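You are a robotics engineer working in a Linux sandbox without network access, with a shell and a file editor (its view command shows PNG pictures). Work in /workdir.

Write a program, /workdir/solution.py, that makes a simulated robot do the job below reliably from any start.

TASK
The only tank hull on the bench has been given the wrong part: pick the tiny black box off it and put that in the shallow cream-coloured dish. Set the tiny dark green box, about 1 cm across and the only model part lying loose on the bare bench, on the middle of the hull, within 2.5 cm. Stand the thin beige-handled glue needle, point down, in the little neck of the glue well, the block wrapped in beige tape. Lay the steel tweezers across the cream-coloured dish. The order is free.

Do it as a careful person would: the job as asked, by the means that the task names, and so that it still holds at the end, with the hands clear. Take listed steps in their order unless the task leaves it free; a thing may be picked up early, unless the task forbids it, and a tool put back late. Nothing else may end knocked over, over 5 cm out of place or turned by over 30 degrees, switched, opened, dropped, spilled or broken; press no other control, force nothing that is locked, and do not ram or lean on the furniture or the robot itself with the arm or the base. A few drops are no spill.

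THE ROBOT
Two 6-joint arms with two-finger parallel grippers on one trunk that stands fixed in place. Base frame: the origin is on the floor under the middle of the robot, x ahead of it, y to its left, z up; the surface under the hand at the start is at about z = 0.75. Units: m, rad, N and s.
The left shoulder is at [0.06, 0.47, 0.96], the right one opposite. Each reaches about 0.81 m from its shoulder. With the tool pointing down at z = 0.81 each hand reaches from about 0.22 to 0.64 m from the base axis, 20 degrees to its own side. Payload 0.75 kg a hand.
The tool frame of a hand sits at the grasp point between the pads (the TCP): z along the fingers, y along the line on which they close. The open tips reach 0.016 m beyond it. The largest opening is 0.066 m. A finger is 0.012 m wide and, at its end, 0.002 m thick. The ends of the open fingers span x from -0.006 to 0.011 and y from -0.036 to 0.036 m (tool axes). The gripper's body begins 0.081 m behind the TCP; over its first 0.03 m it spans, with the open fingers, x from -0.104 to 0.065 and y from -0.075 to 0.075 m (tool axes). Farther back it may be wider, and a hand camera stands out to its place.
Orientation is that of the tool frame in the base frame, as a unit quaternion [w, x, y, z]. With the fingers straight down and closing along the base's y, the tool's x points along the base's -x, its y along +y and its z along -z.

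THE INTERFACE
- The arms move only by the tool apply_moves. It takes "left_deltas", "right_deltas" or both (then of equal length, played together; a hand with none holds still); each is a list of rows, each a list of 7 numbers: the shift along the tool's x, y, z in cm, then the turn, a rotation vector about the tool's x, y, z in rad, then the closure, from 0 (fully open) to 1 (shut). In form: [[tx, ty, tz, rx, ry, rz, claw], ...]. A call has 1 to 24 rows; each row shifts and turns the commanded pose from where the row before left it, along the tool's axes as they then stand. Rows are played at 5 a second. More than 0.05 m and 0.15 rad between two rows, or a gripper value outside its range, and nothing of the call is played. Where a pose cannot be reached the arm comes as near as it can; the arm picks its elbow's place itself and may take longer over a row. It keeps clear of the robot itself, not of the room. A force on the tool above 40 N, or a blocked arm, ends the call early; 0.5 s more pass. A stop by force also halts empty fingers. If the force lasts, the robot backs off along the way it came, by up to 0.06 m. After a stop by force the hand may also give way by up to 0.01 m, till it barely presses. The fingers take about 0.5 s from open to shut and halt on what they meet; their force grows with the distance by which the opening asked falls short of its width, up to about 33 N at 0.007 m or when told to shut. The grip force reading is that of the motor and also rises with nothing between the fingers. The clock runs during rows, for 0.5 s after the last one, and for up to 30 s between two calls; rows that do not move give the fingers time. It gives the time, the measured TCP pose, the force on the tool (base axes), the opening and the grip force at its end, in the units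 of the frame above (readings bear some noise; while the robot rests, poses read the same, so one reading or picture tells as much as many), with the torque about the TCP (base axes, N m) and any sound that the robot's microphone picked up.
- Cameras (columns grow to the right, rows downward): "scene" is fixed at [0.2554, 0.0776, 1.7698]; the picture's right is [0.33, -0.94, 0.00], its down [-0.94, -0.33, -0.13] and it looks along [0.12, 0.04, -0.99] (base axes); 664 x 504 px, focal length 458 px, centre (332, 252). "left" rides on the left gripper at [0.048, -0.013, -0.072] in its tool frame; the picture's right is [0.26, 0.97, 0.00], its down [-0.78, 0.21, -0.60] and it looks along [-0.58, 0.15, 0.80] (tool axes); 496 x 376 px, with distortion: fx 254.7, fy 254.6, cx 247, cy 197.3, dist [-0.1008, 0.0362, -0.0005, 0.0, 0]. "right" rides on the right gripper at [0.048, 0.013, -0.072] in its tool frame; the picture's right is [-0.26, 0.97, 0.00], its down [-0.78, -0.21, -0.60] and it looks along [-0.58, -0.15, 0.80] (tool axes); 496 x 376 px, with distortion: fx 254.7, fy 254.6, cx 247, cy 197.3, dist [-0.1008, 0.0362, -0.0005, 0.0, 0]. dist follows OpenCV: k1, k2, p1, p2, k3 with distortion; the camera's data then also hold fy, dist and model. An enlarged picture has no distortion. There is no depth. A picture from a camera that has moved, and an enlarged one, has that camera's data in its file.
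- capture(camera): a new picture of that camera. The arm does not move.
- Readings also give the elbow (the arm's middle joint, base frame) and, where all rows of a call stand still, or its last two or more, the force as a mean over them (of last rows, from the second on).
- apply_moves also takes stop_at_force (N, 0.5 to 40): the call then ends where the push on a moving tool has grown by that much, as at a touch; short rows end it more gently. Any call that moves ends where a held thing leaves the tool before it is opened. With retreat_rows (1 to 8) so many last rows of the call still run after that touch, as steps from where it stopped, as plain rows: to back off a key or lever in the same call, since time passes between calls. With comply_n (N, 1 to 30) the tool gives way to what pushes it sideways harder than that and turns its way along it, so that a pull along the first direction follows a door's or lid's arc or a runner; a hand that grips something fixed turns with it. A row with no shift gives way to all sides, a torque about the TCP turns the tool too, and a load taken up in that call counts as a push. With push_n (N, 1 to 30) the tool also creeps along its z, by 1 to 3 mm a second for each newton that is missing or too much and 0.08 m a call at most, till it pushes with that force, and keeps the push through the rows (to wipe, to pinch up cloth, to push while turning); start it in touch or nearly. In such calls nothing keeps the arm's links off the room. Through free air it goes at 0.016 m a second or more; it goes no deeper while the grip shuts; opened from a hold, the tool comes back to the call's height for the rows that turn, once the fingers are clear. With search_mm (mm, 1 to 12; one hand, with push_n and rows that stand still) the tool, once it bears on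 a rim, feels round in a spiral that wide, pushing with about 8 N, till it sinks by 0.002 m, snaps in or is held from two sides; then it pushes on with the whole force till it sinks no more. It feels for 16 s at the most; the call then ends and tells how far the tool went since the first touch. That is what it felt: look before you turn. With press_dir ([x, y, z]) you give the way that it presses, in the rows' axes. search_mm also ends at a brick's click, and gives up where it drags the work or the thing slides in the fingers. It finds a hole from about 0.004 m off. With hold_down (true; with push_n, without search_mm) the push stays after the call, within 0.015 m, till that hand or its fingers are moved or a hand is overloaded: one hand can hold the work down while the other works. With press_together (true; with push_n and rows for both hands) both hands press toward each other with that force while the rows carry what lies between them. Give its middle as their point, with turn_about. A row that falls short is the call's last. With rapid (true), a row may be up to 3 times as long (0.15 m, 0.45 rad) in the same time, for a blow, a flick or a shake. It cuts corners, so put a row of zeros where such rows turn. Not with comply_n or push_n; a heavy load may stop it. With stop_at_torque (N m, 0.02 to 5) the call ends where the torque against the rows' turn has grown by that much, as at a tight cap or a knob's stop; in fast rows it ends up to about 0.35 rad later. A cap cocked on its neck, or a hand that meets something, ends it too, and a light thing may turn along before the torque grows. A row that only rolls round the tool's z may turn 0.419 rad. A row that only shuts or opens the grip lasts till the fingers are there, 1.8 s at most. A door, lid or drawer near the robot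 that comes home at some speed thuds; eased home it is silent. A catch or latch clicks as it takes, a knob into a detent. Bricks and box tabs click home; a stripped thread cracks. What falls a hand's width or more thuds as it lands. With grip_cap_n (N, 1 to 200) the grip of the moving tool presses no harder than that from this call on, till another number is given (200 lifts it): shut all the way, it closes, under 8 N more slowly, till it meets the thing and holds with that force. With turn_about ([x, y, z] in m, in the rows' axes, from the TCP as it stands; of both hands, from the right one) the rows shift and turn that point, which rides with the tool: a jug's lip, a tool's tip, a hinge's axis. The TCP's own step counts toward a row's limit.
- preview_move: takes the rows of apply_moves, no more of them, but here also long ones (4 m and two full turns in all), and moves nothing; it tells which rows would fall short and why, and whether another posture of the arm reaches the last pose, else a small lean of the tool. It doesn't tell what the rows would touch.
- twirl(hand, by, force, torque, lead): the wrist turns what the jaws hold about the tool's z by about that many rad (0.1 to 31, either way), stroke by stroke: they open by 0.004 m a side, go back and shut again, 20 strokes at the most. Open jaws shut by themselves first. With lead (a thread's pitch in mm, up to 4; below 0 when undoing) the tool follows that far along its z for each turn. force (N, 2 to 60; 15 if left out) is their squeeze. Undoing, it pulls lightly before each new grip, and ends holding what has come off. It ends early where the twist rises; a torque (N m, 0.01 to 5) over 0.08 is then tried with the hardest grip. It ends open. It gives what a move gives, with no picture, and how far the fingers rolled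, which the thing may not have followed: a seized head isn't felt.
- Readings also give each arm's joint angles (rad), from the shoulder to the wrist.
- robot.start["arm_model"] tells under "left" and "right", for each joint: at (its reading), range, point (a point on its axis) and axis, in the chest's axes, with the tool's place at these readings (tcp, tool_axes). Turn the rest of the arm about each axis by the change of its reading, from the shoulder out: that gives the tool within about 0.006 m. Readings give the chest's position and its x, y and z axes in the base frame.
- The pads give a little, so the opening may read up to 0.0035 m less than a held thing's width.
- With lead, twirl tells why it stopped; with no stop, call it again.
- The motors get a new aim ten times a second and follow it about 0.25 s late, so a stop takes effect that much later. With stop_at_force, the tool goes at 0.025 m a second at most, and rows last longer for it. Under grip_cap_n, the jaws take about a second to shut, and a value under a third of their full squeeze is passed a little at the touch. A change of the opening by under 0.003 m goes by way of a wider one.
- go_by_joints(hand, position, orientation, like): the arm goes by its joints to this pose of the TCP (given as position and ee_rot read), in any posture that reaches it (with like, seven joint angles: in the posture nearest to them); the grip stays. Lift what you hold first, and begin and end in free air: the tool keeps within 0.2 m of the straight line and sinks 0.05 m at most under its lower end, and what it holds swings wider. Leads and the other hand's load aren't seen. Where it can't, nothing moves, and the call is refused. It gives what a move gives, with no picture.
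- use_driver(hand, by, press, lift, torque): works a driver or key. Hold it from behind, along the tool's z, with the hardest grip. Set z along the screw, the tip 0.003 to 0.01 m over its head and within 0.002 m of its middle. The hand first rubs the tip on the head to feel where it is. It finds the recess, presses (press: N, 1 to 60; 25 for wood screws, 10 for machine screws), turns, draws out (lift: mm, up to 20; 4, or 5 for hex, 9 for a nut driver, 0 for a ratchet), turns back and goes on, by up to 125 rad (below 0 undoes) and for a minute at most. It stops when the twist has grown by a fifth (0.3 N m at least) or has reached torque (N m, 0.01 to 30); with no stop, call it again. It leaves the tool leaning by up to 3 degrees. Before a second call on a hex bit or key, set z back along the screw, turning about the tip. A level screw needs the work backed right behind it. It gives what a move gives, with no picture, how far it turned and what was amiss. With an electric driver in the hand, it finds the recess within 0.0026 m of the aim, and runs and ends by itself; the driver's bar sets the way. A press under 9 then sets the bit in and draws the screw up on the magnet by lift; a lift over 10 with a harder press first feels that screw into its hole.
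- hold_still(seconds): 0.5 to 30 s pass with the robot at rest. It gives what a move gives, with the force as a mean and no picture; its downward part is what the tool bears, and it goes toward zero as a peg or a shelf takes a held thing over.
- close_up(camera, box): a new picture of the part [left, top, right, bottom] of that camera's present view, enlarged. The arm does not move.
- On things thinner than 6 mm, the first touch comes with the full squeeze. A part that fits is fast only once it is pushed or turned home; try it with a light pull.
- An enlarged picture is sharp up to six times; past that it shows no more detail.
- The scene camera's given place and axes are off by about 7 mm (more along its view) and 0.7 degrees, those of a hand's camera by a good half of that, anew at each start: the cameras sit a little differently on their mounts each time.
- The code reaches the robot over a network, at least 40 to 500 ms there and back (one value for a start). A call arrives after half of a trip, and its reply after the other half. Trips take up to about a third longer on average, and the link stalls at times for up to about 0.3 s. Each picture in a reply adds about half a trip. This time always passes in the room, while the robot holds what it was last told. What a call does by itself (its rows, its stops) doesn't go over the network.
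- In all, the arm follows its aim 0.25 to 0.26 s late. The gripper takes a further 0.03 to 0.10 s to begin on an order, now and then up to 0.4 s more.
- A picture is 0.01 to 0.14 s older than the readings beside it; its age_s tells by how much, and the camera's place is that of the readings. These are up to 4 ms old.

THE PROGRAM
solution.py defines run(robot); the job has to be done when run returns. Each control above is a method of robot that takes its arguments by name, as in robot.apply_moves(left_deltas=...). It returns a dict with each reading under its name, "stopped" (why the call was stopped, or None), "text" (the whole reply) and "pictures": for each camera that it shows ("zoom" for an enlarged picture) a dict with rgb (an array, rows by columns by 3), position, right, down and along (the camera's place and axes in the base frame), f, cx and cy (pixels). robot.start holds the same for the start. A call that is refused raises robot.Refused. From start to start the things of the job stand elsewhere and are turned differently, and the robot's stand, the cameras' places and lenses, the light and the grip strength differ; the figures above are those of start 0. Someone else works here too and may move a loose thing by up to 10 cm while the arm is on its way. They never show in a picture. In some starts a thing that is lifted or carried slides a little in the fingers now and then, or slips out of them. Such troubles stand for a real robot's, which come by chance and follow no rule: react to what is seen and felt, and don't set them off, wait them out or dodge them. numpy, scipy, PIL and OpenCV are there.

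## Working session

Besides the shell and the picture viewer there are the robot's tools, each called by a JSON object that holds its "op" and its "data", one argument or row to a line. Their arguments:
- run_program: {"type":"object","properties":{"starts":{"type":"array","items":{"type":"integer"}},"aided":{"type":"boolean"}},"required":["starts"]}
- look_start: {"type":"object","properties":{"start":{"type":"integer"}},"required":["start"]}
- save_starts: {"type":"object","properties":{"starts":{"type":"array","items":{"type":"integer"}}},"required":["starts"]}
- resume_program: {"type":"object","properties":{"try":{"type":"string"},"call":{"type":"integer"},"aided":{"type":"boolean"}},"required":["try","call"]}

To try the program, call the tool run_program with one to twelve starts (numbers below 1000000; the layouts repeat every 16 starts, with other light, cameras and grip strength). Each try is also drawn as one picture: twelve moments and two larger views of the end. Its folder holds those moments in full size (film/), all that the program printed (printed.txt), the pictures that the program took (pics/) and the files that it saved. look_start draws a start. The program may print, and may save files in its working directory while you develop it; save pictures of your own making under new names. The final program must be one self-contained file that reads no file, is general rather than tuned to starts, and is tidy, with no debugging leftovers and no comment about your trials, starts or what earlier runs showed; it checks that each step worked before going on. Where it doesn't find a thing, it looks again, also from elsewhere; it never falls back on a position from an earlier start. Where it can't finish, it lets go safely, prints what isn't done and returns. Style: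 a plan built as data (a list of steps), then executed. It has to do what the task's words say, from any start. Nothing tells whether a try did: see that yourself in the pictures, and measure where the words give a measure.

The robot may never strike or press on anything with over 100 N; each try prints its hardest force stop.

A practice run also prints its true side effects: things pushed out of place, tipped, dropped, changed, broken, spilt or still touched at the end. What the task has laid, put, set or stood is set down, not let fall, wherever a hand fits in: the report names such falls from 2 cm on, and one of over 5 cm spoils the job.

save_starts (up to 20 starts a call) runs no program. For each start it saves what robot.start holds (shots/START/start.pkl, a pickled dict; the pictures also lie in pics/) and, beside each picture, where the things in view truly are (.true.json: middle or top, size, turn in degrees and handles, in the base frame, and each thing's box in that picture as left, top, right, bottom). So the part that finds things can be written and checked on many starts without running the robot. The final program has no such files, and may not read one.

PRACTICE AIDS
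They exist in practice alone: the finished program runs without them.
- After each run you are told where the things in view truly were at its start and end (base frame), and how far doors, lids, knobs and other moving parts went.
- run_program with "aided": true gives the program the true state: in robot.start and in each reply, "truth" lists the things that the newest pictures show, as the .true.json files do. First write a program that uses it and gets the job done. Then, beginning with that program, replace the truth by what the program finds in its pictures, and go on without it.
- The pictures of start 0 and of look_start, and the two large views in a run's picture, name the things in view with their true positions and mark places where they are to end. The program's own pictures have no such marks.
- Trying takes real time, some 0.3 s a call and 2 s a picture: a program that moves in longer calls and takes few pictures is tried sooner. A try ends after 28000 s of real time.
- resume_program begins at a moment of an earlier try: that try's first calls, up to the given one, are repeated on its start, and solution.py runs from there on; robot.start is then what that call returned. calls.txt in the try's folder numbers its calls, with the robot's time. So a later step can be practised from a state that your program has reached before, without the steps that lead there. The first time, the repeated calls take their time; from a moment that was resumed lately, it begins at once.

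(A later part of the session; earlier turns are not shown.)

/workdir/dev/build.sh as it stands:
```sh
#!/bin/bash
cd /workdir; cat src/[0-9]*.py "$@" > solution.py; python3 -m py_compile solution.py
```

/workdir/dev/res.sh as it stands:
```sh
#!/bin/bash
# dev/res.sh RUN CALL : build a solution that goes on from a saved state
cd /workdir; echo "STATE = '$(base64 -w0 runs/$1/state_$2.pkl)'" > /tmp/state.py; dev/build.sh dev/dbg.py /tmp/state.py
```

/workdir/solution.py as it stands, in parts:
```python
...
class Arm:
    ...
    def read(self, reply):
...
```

```bash
cd /workdir && cat src/00_head.py src/50_job.py src/55_locate.py src/70_run.py; cat dev/dbg.py
```

```text
"""Model bench job: swap the box on the tank hull, stow the tweezers and the glue needle.

The scene camera maps the bench. The left hand's camera is registered against that map to find
how the arm's readings differ from its true pose. Each step of PLAN then looks, acts and checks.
Units are metres and radians, in the base frame.
"""
import collections
import contextlib
import copy
import itertools
from types import SimpleNamespace as Thing

import cv2
import numpy as np
from scipy.spatial.transform import Rotation

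DEBUG = False
BENCH = 0.75
UP = np.array([0.0, 0.0, 1.0])


class Trouble(Exception):
    """A step did not go as planned and has to be looked at again."""


# ---------------------------------------------------------------- geometry

def turn(vector):
    return Rotation.from_rotvec(vector).as_matrix()


def turn_vector(matrix):
    return Rotation.from_matrix(matrix).as_rotvec()


def unit(v):
    v = np.asarray(v, float)
    return v / np.linalg.norm(v, axis=-1, keepdims=True)


def heading(angle):
    return np.array([np.cos(angle), np.sin(angle), 0.0])


def bearing(v):
    return np.arctan2(v[1], v[0])


def at_height(point, z):
    return np.array([point[0], point[1], z])


def apart(a, b):
    """Distance of two points as seen from above."""
    return float(np.hypot(a[0] - b[0], a[1] - b[1]))


def tool_axes(facing, pitch=0.0, roll=0.0):
    """Fingers down, the camera looking toward `facing`; pitch swings the fingertips that way."""
    return turn(UP * facing) @ turn([roll, 0, 0]) @ turn([0, -pitch, 0]) @ np.diag([-1.0, 1.0, -1.0])


# ---------------------------------------------------------------- what is known of the bench

ASIDE = {"left": (np.array([0.2, 0.72, 0.98]), tool_axes(1.06)), "right": (np.array([0.3, -0.5, 1.0]), tool_axes(0.0))}
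ASIDE_LOADED = np.array([0.27, 0.52, BENCH + 0.035])
# Views that register a hand's camera: the spot looked at, then facing, pitch and roll in degrees.
TOURS = {
    "left": [((0.46, 0.27), 0, 0, 0), ((0.36, 0.20), -20, -15, 15), ((0.32, 0.13), -90, -30, 0),
             ((0.32, 0.13), -60, -10, -15), ((0.43, 0.17), -90, 0, 0), ((0.38, 0.15), -150, -10, 0),
             ((0.38, 0.15), 45, -10, 10), ((0.38, 0.15), 90, -20, 0), ((0.32, 0.13), 0, -30, 0),
             ((0.36, 0.10), -30, 25, 0), ((0.35, 0.12), -75, 25, 0), ((0.42, 0.22), -100, 0, 25),
             ((0.40, 0.20), -45, 0, -25)],
    "right": [((0.34, 0.10), 55, 25, 0), ((0.34, 0.10), 70, 0, 15), ((0.36, 0.12), 85, 20, 0),
              ((0.34, 0.10), 110, 0, -15), ((0.32, 0.10), 110, 25, 0)],
}
SEARCH_SPOTS = [at_height(spot, BENCH) for spot in itertools.product((0.32, 0.46, 0.6), (0.05, 0.19, 0.33))]


def viewpoint(arm, point, R, distance, slant):
    """Where the fingertips go so that the camera sees a point this far off, `slant` from the fingers' direction."""
    sight = unit([-slant, -0.1 * np.sign(arm.mount[0][1]), 1.0])
    return point - R @ (distance * sight + arm.mount[0] - TIP)


class Job:
    """The working arm, the arm that lends its camera, and where things were last seen."""

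    def __init__(self, robot):
        self.robot = robot
        self.arm, self.helper = Arm(robot, "left"), Arm(robot, "right")
        self.scene_error = np.zeros(6)
        self.map = self.first_sheet = None
        self.lids = []
        self.seen = {}
        self.fresh = set()
        self.handled = set()
        self.misses = collections.Counter()
        self.grips = []
        self.held = None

    def placed(self, name):
        return name in self.seen and self.seen[name].placed

    def was_clear(self, point):
        """Whether nothing dark lay near this point when the job began."""
        near = self.first_sheet.seen & self.first_sheet.near(point, 0.008)
        return near.any() and self.first_sheet.light[near].min() > -0.7

    def blocks(self, *without):
        if self.map is None:
            return [TALL_THINGS]
        blocks = [block(lid.at, radius, top) for lid in self.lids for radius, top in ((0.03, 0.868), (0.018, 0.888))]
        for name, thing in self.seen.items():
            if name not in without:
                blocks += SHAPES[name](thing)
        return blocks

    def load(self):
        return self.held.points if self.held else NO_LOAD

    def go(self, p, R, *without, margin=0.012):
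        travel(self.arm, p, R, self.blocks(*without), self.load(), margin)
        self.check_hold()

    def room(self, p, R, gap, *without):
        """How clear of other things the fingers would be at this pose, or the hand's body with a margin."""
        return min(clearance(p + BODY_POINTS @ R.T, self.blocks() + [LOW_THINGS]) - 0.004,
                   clearance(p + np.r_[finger_points(gap), self.load()] @ R.T, self.blocks(*without)))

    def check_hold(self):
        """Fingers that have lost their hold open on the spot, lest they carry a thing off by an edge."""
        if self.held and (self.arm.opening < 0.0015 or self.arm.squeeze < 1.0):
            name, self.held = self.held.name, None
            self.arm.grip(0.009)
            raise Trouble(f"the fingers do not hold the {name}")

    def rise(self):
        """Lift the hand straight up until it and its load are clear of everything."""
        p, R = self.arm.true_pose()
        points = p + outline(self.arm, self.load()) @ R.T
        blocks = self.blocks() + [LOW_THINGS]
        height = next((h for h in np.arange(0, 0.07, 0.005) if clearance(points + h * UP, blocks) > 0.006), 0.07)
        path = self.arm.line(p + height * UP, R, 0.008, partly=True)
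        if height and path:
            self.arm.follow(path)

    def park(self, arm):
        p, R = ASIDE[arm.side]
        if np.linalg.norm(arm.true_pose()[0] - p) > 0.05:
            travel(arm, p, R, self.blocks(), margin=0.03)

    def step_aside(self):
        """Take both hands out of the scene camera's view; a load stays low over the bench."""
        self.rise()
        self.park(self.helper)
        if self.held:
            self.go(ASIDE_LOADED, tool_axes(0.0, self.held.pitch))
        else:
            self.park(self.arm)

    def scene(self):
        self.step_aside()
        whole = Camera(self.robot.capture(camera="scene")["pictures"]["scene"])
        tiles = scene_tiles(self.robot, whole, WORK_LOW, WORK_HIGH)
        return [camera.shifted(self.scene_error) for camera in [whole, *tiles]]

    def tour(self, arm):
        views = []
        for spot, *angles in TOURS[arm.side]:
            R = tool_axes(*np.radians(angles))
            places = [viewpoint(arm, at_height(spot, BENCH), R, distance, 0.26 if angles[1] < 20 else 0.1)
                      for distance in np.arange(0.2, 0.5, 0.005)]
            place = min(places, key=lambda p: abs(p[2] - TALL_THINGS.top - 0.035))
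            if arm.posture(place, R) is not None:
                travel(arm, place, R, [TALL_THINGS])
                views.append(arm.look())
        return views

    def register(self):
        """Make the scene camera and both arms agree on where things are."""
        self.scene_error = np.zeros(6)
        scene = self.scene()
        self.scene_error, agreeing = calibrate(self.arm, scene, self.tour(self.arm), np.r_[ARM_SPREADS, SCENE_SPREADS])
        DEBUG and print('cal', agreeing, np.degrees(self.arm.errors[:6]).round(1))
        if agreeing < 200:
            raise Trouble("the hand's pictures do not agree with the map")
        self.park(self.arm)
        scene = [camera.shifted(self.scene_error) for camera in scene]
        calibrate(self.helper, scene, self.tour(self.helper), np.r_[ARM_SPREADS, 1e-3 * SCENE_SPREADS])
        DEBUG and print('cal', np.degrees(self.helper.errors[:6]).round(1))

    def update(self, name, pictures, around=None, radius=None):
        thing = FINDERS[name](self, pictures, around, radius)
        DEBUG and print('  see', name, thing and (thing.at.round(4).tolist(), round(np.degrees(thing.angle)), round(float(thing.score), 2), getattr(thing, 'placed', '')))
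        if thing:
            self.seen[name] = thing
            self.fresh.add(name)
        return thing

    def survey(self):
        self.map = self.scene()
        self.first_sheet = self.first_sheet or sheet_of(self.map, BENCH, 0.001)
        lids = find_lids(self.map)
        self.lids = lids if len(lids) >= len(self.lids) else self.lids + lids
        self.fresh = set()
        for name in FINDERS:
            if not (self.held and self.held.name == name):
                self.update(name, self.map)

    def view(self, point, R, distance, slant, radius, skip=0):
        """Look at a point with the hand turned as near to R as there is room for, passing over `skip` such ways."""
        options = sorted(itertools.product((0, 0.02, 0.05, 0.09), (0, 0.2, -0.2, 0.4, -0.4), (0, 0.2, -0.2, 0.4, -0.4)),
                         key=lambda option: 8 * option[0] + abs(option[1]) + abs(option[2]))
        poses = []
        for farther, pitch, roll in options:
            leaning = R @ turn([roll, pitch, 0])
            p = viewpoint(self.arm, point, leaning, distance + farther, slant)
            points = p + np.r_[finger_points(self.arm.gap), self.load()] @ leaning.T
            clear = points[:, 2].min() > LOW_THINGS.top + 0.005 and self.room(p, leaning, self.arm.gap) > 0.01
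            if clear and len(poses) <= skip and self.arm.posture(p, leaning) is not None:
                poses.append((p, leaning))
        if not poses:
            raise Trouble(f"there is no room to look at {np.round(point, 3)}")
        self.go(*poses[-1])
        return self.arm.examine(point, radius)

    def find(self, name):
        """Where the scene camera has not shown a thing, look for it with the hand's camera."""
        if name in self.fresh:
            return
        if not self.held:
            self.arm.grip(FULL_GAP)
        for spot in [self.seen[known].at for known in (name, "dish", "hull") if known in self.seen] + SEARCH_SPOTS:
            try:
                pictures = self.view(spot, tool_axes(bearing(spot - self.arm.chain.points[0]), 0.1), 0.19, 0.3, 0.07)
            except Trouble:
                continue
            if self.update(name, pictures, spot, 0.11):
                return
        raise Trouble(f"no picture shows the {name}")


def locate_box(colour):
    def locate(job, pictures, around, radius):
        hull, dish = job.seen.get("hull"), job.seen.get("dish")

        def on_hull(box):
            return hull and on_deck(box, hull)

        def in_dish(box):
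            return dish and apart(box.at, dish.at) < DISH_RADIUS

        def loose(box):
            return not in_dish(box) and (box.score > 0.9 or job.was_clear(box.at))

        places = [(BENCH, loose)]
        if colour == "black" or "green box" in job.handled:
            places.insert(0, (DECK, on_hull))
        # Only a close look tells the black box from the other parts in the dish.
        if colour == "black" and around is not None:
            places.append((DISH_FLOOR, in_dish))
        for level, belongs in places:
            area = (hull.at, 0.055) if hull and level == DECK and around is None else (around, radius)
            for box in filter(belongs, find_boxes(pictures, colour, level, *area)):
                if colour == "black":
                    box.placed = belongs is in_dish
                else:
                    box.placed = belongs is on_hull and apart(box.at, hull.at) < 0.018
                return box
        return None

    return locate


def locate_tweezers(job, pictures, around, radius):
    dish = job.seen.get("dish")
    tweezers = dish and find_tweezers(pictures, dish.at, 0.12, RIM, 0.58, DISH_RADIUS)
    if tweezers:
        along, across, _ = abs(turn(-tweezers.angle * UP) @ (tweezers.at - dish.at))
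        tweezers.level = RIM
        tweezers.placed = across < 0.025 and along + np.sqrt(DISH_RADIUS ** 2 - across ** 2) < TWEEZERS_HALF - 0.005
        return tweezers
    tweezers = find_tweezers(pictures, around, radius, BENCH, 0.9 if around is None else 0.8)
    if tweezers:
        tweezers.level, tweezers.placed = BENCH, False
    return tweezers


def locate_needle(job, pictures, around, radius):
    needle = find_needle(pictures, around, radius, job.seen.get("hull"))
    if needle:
        needle.standing = needle.placed = False
    return needle


def locate_dish(job, pictures, around, radius):
    """The dish, and the spot in it that is farthest from the parts that lie there."""
    dish = find_dish(pictures, around, radius)
    if dish:
        sheet = sheet_of(pictures, DISH_FLOOR, 0.001, dish.at, 0.05)
        free = sheet.seen & sheet.near(dish.at, 0.039) & (sheet.darker(0.05) < 0.55)
        space = cv2.distanceTransform(free.astype(np.uint8), cv2.DIST_L2, 5)
        dish.spot = sheet.grid.world(cv2.minMaxLoc(space)[3], DISH_FLOOR)
    return dish


def locate_well(job, pictures, around, radius):
    neck = find_neck(pictures, around, radius)
    if neck:
        neck.angle = well_direction(pictures, neck)
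    return neck


FINDERS = {
    "hull": lambda job, *where: find_hull(*where),
    "dish": locate_dish,
    "well": locate_well,
    "black box": locate_box("black"),
    "green box": locate_box("green"),
    "tweezers": locate_tweezers,
    "needle": locate_needle,
}
SHAPES = {
    "hull": lambda hull: [block(hull.at, 0.004, BENCH + 0.018, hull.angle, (0.047, 0.0175))],
    "dish": lambda dish: [block(dish.at, DISH_RADIUS, RIM)],
    "well": lambda neck: [block(neck.at, 0.026, WELL_TOP, neck.angle, (0.032, 0.0)), block(neck.at, 0.008, NECK_TOP)],
    "black box": lambda box: [],
    "green box": lambda box: [],
    "tweezers": lambda t: [block(t.at, 0.007, t.level + 0.009, t.angle, (TWEEZERS_HALF - 0.005, 0.0))],
    "needle": lambda needle: [block(needle.at, 0.022, NECK_TOP + 0.035)] * needle.standing,
}


# ---------------------------------------------------------------- the plan

Step = collections.namedtuple("Step", "thing holder pick put wording")
PLAN = [
    Step("black box", "dish", pick_box, put_in_dish, "put the black box in the dish"),
    Step("green box", "hull", pick_box, put_on_hull, "set the green box on the middle of the hull"),
    Step("tweezers", "dish", pick_tweezers, lay_tweezers, "lay the tweezers across the dish"),
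    Step("needle", "well", pick_needle, stand_needle, "stand the needle in the glue well"),
]
TRIES = 6


def attempt(job, action, *arguments):
    """Whether the action went through; if not, the reason is printed and the hold is checked."""
    try:
        action(*arguments)
        return True
    except (Trouble, job.robot.Refused) as trouble:
        print(f"Trouble: {trouble}")
    with contextlib.suppress(Trouble, job.robot.Refused):
        job.arm.grip(job.arm.gap)
        job.check_hold()
    return False


def do_step(job, step):
    if not job.held:
        job.find(step.thing)
        if job.placed(step.thing):
            return
    job.find(step.holder)
    if not job.held:
        step.pick(job, step.thing)
    step.put(job, step.thing)


def let_go(job):
    for _ in range(3):
        if job.held:
            attempt(job, job.rise)
            attempt(job, set_aside, job, any_facing(30))


def work(job):
    """Look over the bench and take up the first step that is not done, until none is left to try."""
    tries = collections.Counter()
    while any(attempt(job, job.survey) for _ in range(3)):
        waiting = [step for step in PLAN if not job.placed(step.thing) and tries[step] < TRIES]
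        step = next((step for step in waiting if not job.held or job.held.name == step.thing), None)
        if step is None:
            break
        tries[step] += 1
        DEBUG and print('==', step.thing, tries[step], job.arm.reply['t'])
        attempt(job, do_step, job, step)
        if tries[step] == TRIES:
            let_go(job)
    let_go(job)


def run(robot):
    job = Job(robot)
    if any(attempt(job, job.register) for _ in range(3)):
        work(job)
    attempt(job, job.step_aside)
    for step in PLAN:
        print("Done:" if job.placed(step.thing) else "Not done:", step.wording)
DEBUG = 1
STATE = None
_run = run
def run(robot):
    import builtins, sys, time, traceback, pickle, base64
    out = open('full.txt', 'w'); real = builtins.print; t0 = time.time()
    def pr(*a, **k):
        real(*a, file=out, flush=True)
        if str(a[0]).startswith(('Trouble', 'Not done')): real(*a)
    globals()['print'] = pr
    class Proxy:
        n = 0; wall = collections.Counter()
        def __getattr__(self, k):
            f = getattr(robot, k)
            if k in ('start', 'Refused'): return f
            def call(**kw):
                t = time.time(); Proxy.n += 1
                try: return f(**kw)
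                finally: Proxy.wall[k] += round(time.time() - t, 1)
            return call
    proxy = Proxy(); survey = Job.survey
    def saving(job):
        arms = [{k: (v if k != 'reply' else {'t': 0}) for k, v in a.__dict__.items() if k not in ('robot', 'chain')} for a in (job.arm, job.helper)]
        rest = {k: v for k, v in job.__dict__.items() if k not in ('robot', 'arm', 'helper', 'map', 'first_sheet', 'grips')}
        pickle.dump((arms, rest), open(f'state_{Proxy.n}.pkl', 'wb')); pr('-- call', Proxy.n)
        survey(job)
    Job.survey = saving
    try:
        if STATE:
            arms, rest = pickle.loads(base64.b64decode(STATE))
            job = Job.__new__(Job); job.handled = {'green box'}; job.grips = []; job.misses = collections.Counter(); job.__dict__.update(rest); job.robot = proxy; job.map = []; job.first_sheet = None
            job.arm, job.helper = Arm.__new__(Arm), Arm.__new__(Arm)
            for a, d in zip((job.arm, job.helper), arms):
                a.__dict__.update(d); a.robot = proxy; a.chain = Chain(robot.start, a.side); a.read(robot.start); a.by_joints(a.q + a.bias)
            work(job); attempt(job, job.step_aside); pr('Trouble? no; placed', [job.placed(s.thing) for s in PLAN])
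        else: _run(proxy)
    except Exception: pr('Trouble CRASH', traceback.format_exc()[-700:])
    pr('real s', round(time.time() - t0), 'cpu', round(time.process_time()), {k: round(v) for k, v in Proxy.wall.items()}, Proxy.n)
```

```bash
cd /workdir && dev/res.sh 041_start201 151 && python3 -c "import ast;ast.parse(open('solution.py').read())" && tail -5 runs/039_start201/calls.txt && sed -n 190,200p runs/039_start201/calls.txt
```

```text
332 641.5 s close_up
333 641.6 s close_up
334 641.8 s close_up
335 641.9 s close_up
336 642.0 s close_up
190 328.9 s apply_moves
191 330.3 s apply_moves
192 332.3 s apply_moves
193 333.5 s apply_moves
194 338.9 s apply_moves
195 341.1 s apply_moves
196 341.2 s capture
197 341.4 s close_up
198 341.5 s close_up
199 341.6 s close_up
200 341.8 s close_up
```

{"op": "resume_program", "data": {
  "try": "039_start201",
  "call": 195
}}

```text
start 201: the program ran to its end; ended at 649 s after 188 calls; force stops 0; side effects: none; picture: runs/043_start201/film.png
truly, at the start (base frame, m): glue needle middle [0.32, 0.136, 0.752], turned 0.0 degrees; taped glue well middle [0.356, 0.043, 0.769], turned 4.0 degrees; stowage box middle [0.43, 0.17, 0.765], turned -90.0 degrees; dish flaps top [0.475, 0.369, 0.751], turned -158.0 degrees; glue-stained reject hull middle [0.43, 0.17, 0.759], turned 0.0 degrees; steel tweezers middle [0.641, 0.094, 0.754], turned 14.0 degrees; taped flap dish middle [0.475, 0.369, 0.756], turned -158.0 degrees; lid middle [0.474, -0.002, 0.868], turned 70.0 degrees; black dipping cap middle [0.274, 0.023, 0.754], turned -90.0 degrees; lid middle [0.5, 0.05, 0.878], turned -134.0 degrees; hook dish middle [0.261, -0.062, 0.757], turned -90.0 degrees; glue bottle middle [0.474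, -0.002, 0.811], turned 70.0 degrees; glue remover bottle middle [0.5, 0.05, 0.816], turned -134.0 degrees; wheel dish middle [0.407, -0.079, 0.757], turned -90.0 degrees; spare wheel middle [0.423, -0.055, 0.753], turned -90.0 degrees; spare wheel middle [0.45, 0.35, 0.753], turned -158.0 degrees
truly, at the end (base frame, m): glue needle middle [0.347, 0.042, 0.788], turned 69.0 degrees; taped glue well middle [0.356, 0.043, 0.769], turned 4.0 degrees; stowage box middle [0.453, 0.367, 0.753], turned 165.0 degrees; dish flaps top [0.475, 0.366, 0.751], turned -158.0 degrees; stowage box middle [0.436, 0.168, 0.765], turned -88.0 degrees; glue-stained reject hull middle [0.433, 0.169, 0.759], turned 0.0 degrees; steel tweezers middle [0.476, 0.37, 0.766], turned 165.0 degrees; taped flap dish middle [0.475, 0.366, 0.756], turned -158.0 degrees; counting scale middle [0.31, -0.68, 0.759], turned -87.0 degrees; reject bin middle [0.555, -0.47, 0.813], turned -90.0 degrees; counting scale tare button middle [0.227, -0.739, 0.769], slid to -0.0 (shut 0.0, open 0.002); work lamp plug middle [0.553, -0.74, 0.86], turned 90.0 degrees; hatch dish middle [0.286, -0.22, 0.757], turned -90.0 degrees; masking tape middle [0.605, -0.32, 0.762], turned -90.0 degrees
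truly, parts that move: dial turns from 0 (shut) to 355 (open) degrees: 0 at the start, 0 to 0 on the way, 0 at the end; tweezer arm turns from 0 (shut) to 6 (open) degrees: -0 at the start, -0 to 6.1 on the way, -0 at the end; drying fan vanes turns from 0 (shut) to 180 (open) degrees: 0 at the start, 0 to 0 on the way, 0 at the end; drying fan speed dial turns from 0 (shut) to 120 (open) degrees: 0 at the start, 0 to 0 on the way, 0 at the end; counting scale tare button slides from 0 (shut) to 2 (open) mm: -0 at the start, -0 to -0 on the way, -0 at the end
Trouble: the tweezers lay awkwardly; now for a new grip
Trouble? no; placed [True, True, np.True_, np.True_]
```

```bash
cd /workdir && cat runs/043_start201/full.txt | cut -c1-200
```

```text
-- call 2
  see hull ([0.4247, 0.1673, 0.763], 0, 1.0, '')
  see dish ([0.4672, 0.3631, 0.763], 0, 0.96, '')
  see well ([0.3433, 0.0408, 0.789], 5, 0.84, '')
  see black box None
  see green box ([0.4278, 0.1666, 0.763], -90, 0.14, True)
  see tweezers ([0.5989, 0.0315, 0.753], 24, 0.98, False)
  see needle ([0.3119, 0.1129, 0.752], 90, 0.91, False)
== tweezers 1 342.0
  axes [ 24.  10. -35.] [24, 0, -1] 7.01
  axes [336.  36. -24.] [3, 0, -4] 10.34
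  axes [ 24.  15. -35.] [24, 0, 1] 6.27
  axes [336.  40. -16.] [3, 0, -2] 9.26
  axes [351.  40. -24.] [3, 0, -5] 10.64
  slide [-0.007  0.08   0.   ]
  touch [5.0, 4.6, 2.6, 1.3, 0.9, -0.7, -0.6] -0.6 [ 2.9 -0.4] [-22.0, 14.2, 8.9]
  skim [6.9, 6.2, 0.6] [-24.0, 14.8, 5.4]
  gap 0.0151 0.1 [1.1 1.  9.1] [1.5 0.3 0.5]
  skim [3.7, 3.5, 2.4, 0.8, -0.2] [-24.2, 16.7, 6.8]
  gap 0.0082 0.1 [3.  0.9 5.7] [-0.7  0.2 -1.7]
  skim [0.1] [-23.6, 15.4, 4.5]
  lean -0.1 2.9
  gap 0.0022 0.1 [2.4 0.9 3.9] [ 0.7  0.4 -1.9]
Trouble: the tweezers lay awkwardly; now for a new grip
-- call 50
  see hull ([0.4247, 0.1672, 0.763], 0, 1.0, '')
  see dish ([0.4672, 0.3631, 0.763], 0, 0.96, '')
  see well ([0.3433, 0.0409, 0.789], 5, 0.84, '')
  see black box None
  see green box ([0.428, 0.1665, 0.763], -90, 0.14, True)
  see tweezers ([0.5957, 0.1082, 0.753], 21, 0.97, False)
  see needle ([0.3118, 0.1128, 0.752], 89, 0.91, False)
== tweezers 2 441.7
  axes [171. -10.  10.] [41, 0, 17] 2.36
  axes [ 21.  20. -10.] [24, 20, 4] 2.64
  see tweezers ([0.5936, 0.107, 0.753], 21, 0.97, False)
  axes [171. -10.  10.] [41, 0, 17] 2.38
  touch [-0.8, -0.8] -0.8 [-0.4  0.5] [1.5, 0.4, 7.6]
  skim [-0.0] [16.2, -11.9, 5.0]
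  gap 0.0353 0.0 [0.9 1.1 3.8] [ 1.1 -0.7  2.9]
  skim [3.3, 1.3, 1.1, 0.9, 0.6, 0.1] [-16.5, 9.4, 5.8]
  gap 0.0242 0.1 [2.7 0.3 3.5] [ 1.   2.7 -0.8]
  skim [0.3] [-10.1, 7.1, 5.0]
  gap 0.015 0.1 [3.7 3.  2.7] [-0.1 -0.2 -0.4]
  skim [0.7, 0.3] [-28.0, 16.7, 4.3]
  gap 0.0078 0.6 [4.3 1.9 1.9] [ 0.1 -0.  -0.3]
  skim [0.6, 0.3] [11.8, -6.7, 4.6]
  lean -0.0 7.6
  gap 0.0035 11.8 [4.6 2.  1.3] [ 0.   0.3 -0.3]
  gap 0.0035 12.2
  axes [-15. -10.   0.] [24, 0, 78] 0.18
  see dish ([0.4675, 0.3642, 0.763], 0, 0.87, '')
  axes [-15. -10.   0.] [24, 0, 78] 0.18
  touch [-0.0, -1.4, -1.8] -1.8 [-0.8  1. ] [-10.2, 1.4, 9.1]
-- call 108
  see hull ([0.4247, 0.1672, 0.763], 1, 1.0, '')
  see dish ([0.4675, 0.3631, 0.763], 0, 0.94, '')
  see well ([0.3433, 0.0409, 0.789], 5, 0.84, '')
  see black box None
  see green box ([0.4278, 0.1666, 0.763], -90, 0.14, True)
  see tweezers ([0.4705, 0.3641, 0.766], 165, 0.8, np.True_)
  see needle ([0.3118, 0.1128, 0.752], 89, 0.91, False)
== needle 1 538.2
  axes [269. -22.   0.] [15, 0, 15] 0.06
  axes [269. -22.   0.] [15, 0, 15] 0.06
  see needle ([0.312, 0.112, 0.752], 90, 0.97, False)
  axes [270. -22.   0.] [15, 0, 15] 0.06
  axes [270. -22.   0.] [15, 0, 15] 0.06
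  touch [1.3, 1.2, 1.2, 1.1] 1.2 [ 0.5 -1. ] [-0.9, -0.5, 11.1]
  skim [1.7, 0.2] [-3.9, 8.8, 6.9]
  gap 0.0092 0.9 [ 1.  -0.8  3.3] [-1.4 -0.1 -0.1]
  skim [0.1] [-5.8, 10.8, 7.9]
  gap 0.0079 1.5 [-0.4 -0.8  3.2] [-0.6 -0.1 -0. ]
  skim [0.1] [-2.9, 2.0, 9.3]
  lean 0.0 10.5
  gap 0.0032 11.7 [-1.  -1.   3.2] [-1.9 -0.4 -0.1]
  gap 0.0032 11.7
  axes [-45.  68.   0.] [30, 0, 14] 0.01
  axes [-45.  68.   0.] [30, 0, 19] 0.01
  axes [-45.  68.   0.] [30, 0, 24] 0.01
  axes [-45.  68.   0.] [30, 0, 14] 0.01
  axes [-45.  68.   0.] [30, 0, 19] 0.01
  axes [-45.  68.   0.] [30, 0, 24] 0.01
  side 50 [-0.8 -2.   0. ] 0.58 0.88
  side 115 [1.9 1.5 0. ] 0.79 0.98
  needle [ 1.8 -1.4 -1.8] [0.016 0.006 1.   ] 0.7
  side 115 [2.2 1.6 0. ] 0.77 0.99
  side 50 [-0.4 -1.   0. ] 0.61 0.86
  needle [-0.2  0.   0.9] [-0.004 -0.016 -1.   ] 0.4
  tip [  1.    0.5 -10.1]
  side 50 [-0.8 -1.6  0. ] 0.64 0.99
  side 115 [2.2 1.  0. ] 0.75 0.98
  needle [-7.7  1.1 -1. ] [-0.188 -0.084  0.978] 0.1
-- call 174
  see hull ([0.4247, 0.1673, 0.763], 0, 1.0, '')
  see dish ([0.4675, 0.3631, 0.763], 0, 0.94, '')
  see well ([0.3429, 0.0408, 0.789], 5, 0.83, '')
  see black box None
  see green box ([0.4278, 0.1666, 0.763], -82, 0.14, True)
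  see tweezers ([0.4705, 0.3641, 0.766], 165, 0.79, np.True_)
  see needle None
Trouble? no; placed [True, True, np.True_, np.True_]
real s 313 cpu 75 {'go_by_joints': 3, 'capture': 9, 'close_up': 24, 'apply_moves': 207} 188
```

View /workdir/runs/043_start201/film.png

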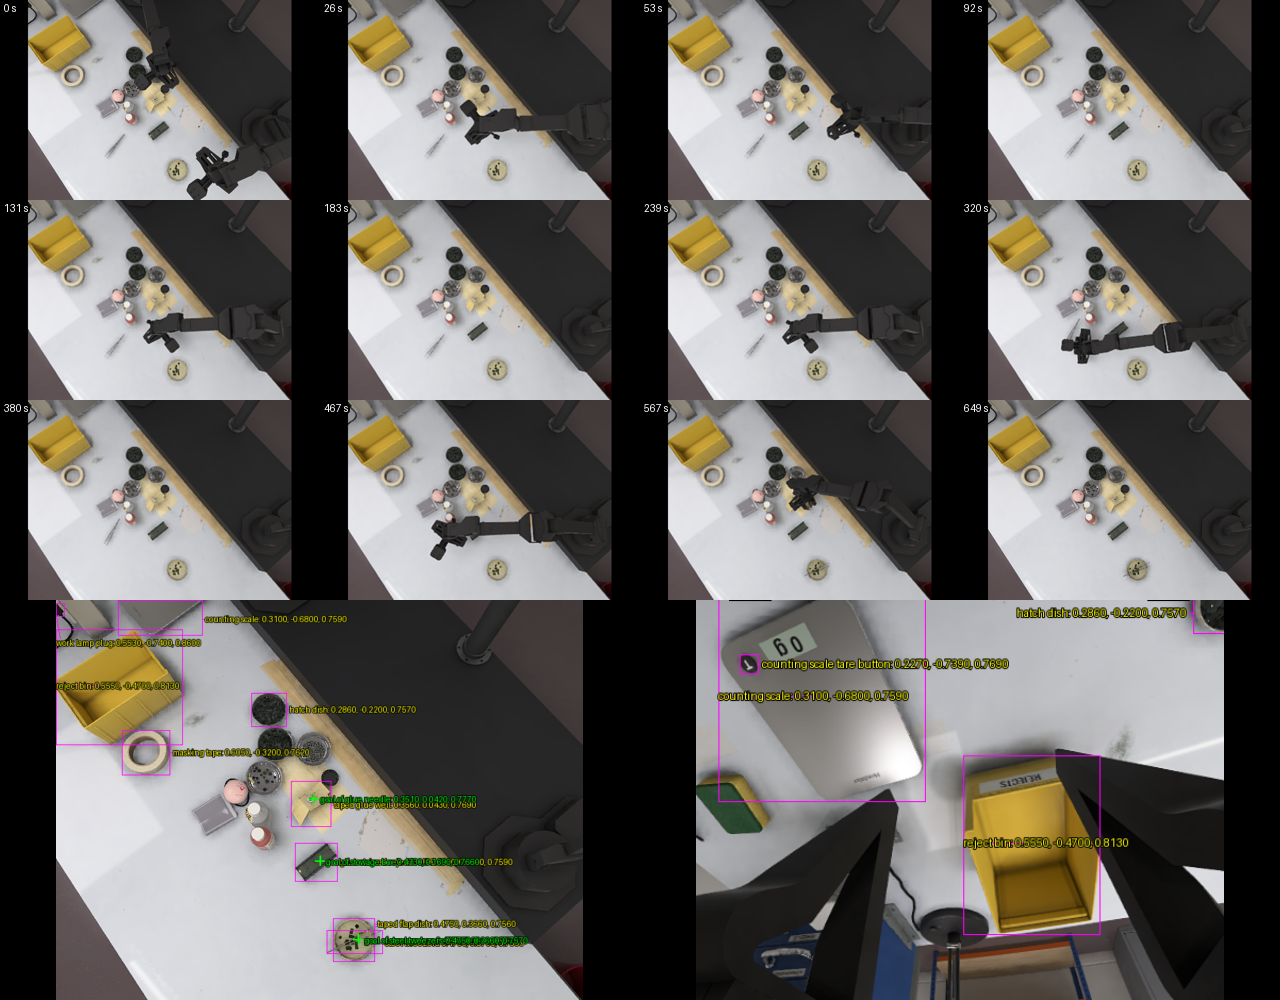

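```bash
cd /workdir && cat runs/042_start206/full.txt | grep -v '^  axes' | cut -c1-200 | head -90
```

```text
-- call 2
  see hull ([0.4198, 0.1648, 0.763], 0, 1.0, '')
  see dish ([0.4575, 0.3431, 0.763], 0, 0.96, '')
  see well ([0.3161, 0.0027, 0.789], 95, 0.92, '')
  see black box None
  see green box ([0.4166, 0.168, 0.763], -90, 0.1, True)
  see tweezers ([0.4556, 0.345, 0.766], 195, 0.78, np.True_)
  see needle None
== needle 1 384.7
  see needle ([0.3674, 0.1508, 0.752], 88, 0.93, False)
  see needle ([0.3682, 0.151, 0.752], 88, 0.89, False)
  slide [-0.026  0.015  0.   ]
  touch [0.8, 0.7, 0.6] 0.7 [0.1 0.8] [2.6, -0.5, 14.3]
  skim [0.4] [0.8, -0.8, 4.8]
  gap 0.0099 0.0 [-1.   0.9  2. ] [ 0.2 -0.3 -0.2]
  skim [0.2] [1.8, -0.6, 5.7]
  gap 0.0065 0.1 [-0.9  0.6  1.7] [-1.5  0.3 -0.1]
  skim [0.1] [-0.5, 0.8, 6.2]
  gap 0.0032 0.0 [-2.3  0.9  1.6] [-0.3 -0.1 -0. ]
  skim [0.1] [-3.3, 2.5, 6.9]
  lean -0.1 12.3
  gap 0.0 22.7 [-2.5  0.8  1.5] [ 0.8 -0.4  0.1]
Trouble: the needle lay awkwardly; now for a new grip
-- call 49
  see hull ([0.419, 0.1648, 0.763], 0, 0.98, '')
  see dish ([0.4575, 0.3431, 0.763], 0, 0.96, '')
  see well ([0.3161, 0.0028, 0.789], 95, 0.91, '')
  see black box None
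  see green box ([0.4166, 0.168, 0.763], -90, 0.1, True)
  see tweezers ([0.4556, 0.3449, 0.766], 195, 0.78, np.True_)
  see needle ([0.3651, 0.1552, 0.752], 88, 0.84, False)
== needle 2 473.4
  see needle ([0.3652, 0.1547, 0.752], 88, 0.92, False)
  slide [-0.026  0.015  0.   ]
  touch [0.5, 0.5, 0.5] 0.5 [ 0.1 -0.1] [-2.7, 2.6, 12.8]
  skim [1.1, 0.8, 0.1] [-8.9, 6.3, 6.0]
  gap 0.0105 0.0 [ 0.1 -0.4  0.6] [ 0.9 -0.5 -0.1]
  skim [0.0] [-4.9, 3.9, 4.5]
  gap 0.0075 0.3 [ 1.  -0.9  0.5] [ 1.2 -0.8 -0.2]
  skim [-0.2] [-0.1, 0.1, 6.1]
  gap 0.0037 0.1 [ 2.2 -1.7  0.3] [-0.3  0.   0.1]
  skim [-0.1] [-6.8, 5.4, 2.6]
  lean -0.1 5.1
  gap 0.0002 18.8 [ 2.1 -1.7  0.3] [ 1.  -0.3  0.4]
Trouble: the needle lay awkwardly; now for a new grip
-- call 91
  see hull ([0.421, 0.1645, 0.763], 1, 0.94, '')
  see dish ([0.4575, 0.3431, 0.763], 0, 0.96, '')
  see well ([0.3161, 0.0027, 0.789], 95, 0.91, '')
  see black box None
  see green box ([0.4166, 0.1681, 0.763], -90, 0.1, True)
  see tweezers ([0.4556, 0.3448, 0.766], 196, 0.78, np.True_)
  see needle ([0.3646, 0.1556, 0.752], 81, 0.87, False)
== needle 3 554.0
  see needle ([0.3646, 0.1551, 0.752], 82, 0.92, False)
  slide [-0.021  0.021  0.   ]
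  touch [0.7, 0.6, 0.6] 0.6 [ 1.1 -1.8] [-4.4, 4.4, 10.8]
  skim [0.7, 0.4] [-0.8, -0.3, 4.8]
  gap 0.0102 0.4 [-1.6  1.3  1. ] [-0.2  0.4 -0.7]
  skim [-0.3] [-4.5, 4.5, 3.5]
  gap 0.0073 0.0 [-1.8  1.8  0.3] [ 0.5 -0.1  0. ]
  skim [-0.3] [-2.2, 0.5, 6.3]
  gap 0.0025 0.6 [-1.4  1.7  0.3] [-0.  0. -0.]
  skim [-0.3] [-4.0, 4.0, 4.0]
  lean 0.0 6.4
  gap 0.0003 28.1 [-1.4  1.7  0.3] [ 0.3 -0.3  0.1]
Trouble: the needle lay awkwardly; now for a new grip
-- call 131
  see hull ([0.4205, 0.1648, 0.763], 0, 1.0, '')
  see dish ([0.4575, 0.3431, 0.763], 0, 0.96, '')
  see well ([0.3161, 0.0028, 0.789], 95, 0.92, '')
  see black box None
  see green box ([0.4164, 0.168, 0.763], -90, 0.1, True)
  see tweezers ([0.4556, 0.3449, 0.766], 195, 0.79, np.True_)
  see needle ([0.3419, 0.1769, 0.752], 83, 0.88, False)
== needle 4 630.6
  see needle ([0.342, 0.178, 0.752], 83, 0.96, False)
  touch [1.1, 1.1, 1.0] 1.1 [ 0.4 -1.2] [-11.6, 17.3, 9.1]
  skim [1.9, 0.9, 0.9, -0.1] [-7.8, 9.4, 3.9]
  gap 0.0102 0.2 [ 0.5 -0.2  2.9] [ 0.3 -0.3 -0. ]
  skim [-0.1] [-8.0, 12.1, 5.3]
  gap 0.0053 0.1 [ 0.8 -0.5  2.9] [ 0.4 -0.3  0.1]
  skim [0.0] [-7.8, 11.2, 5.1]
  lean -0.0 6.8
  gap 0.0031 12.7 [ 1.3 -0.9  3. ] [ 0.4 -0.4 -0. ]
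  gap 0.003 11.7
  side 50 [ 1.  -1.9  0. ] 0.74 0.93
  side 115 [2.2 0.4 0. ] 0.88 1.0
  needle [0.5 0.2 0.4] [ 0.007 -0.006  1.   ] 0.2
  side 115 [2.1 0.6 0. ] 0.87 0.96
```

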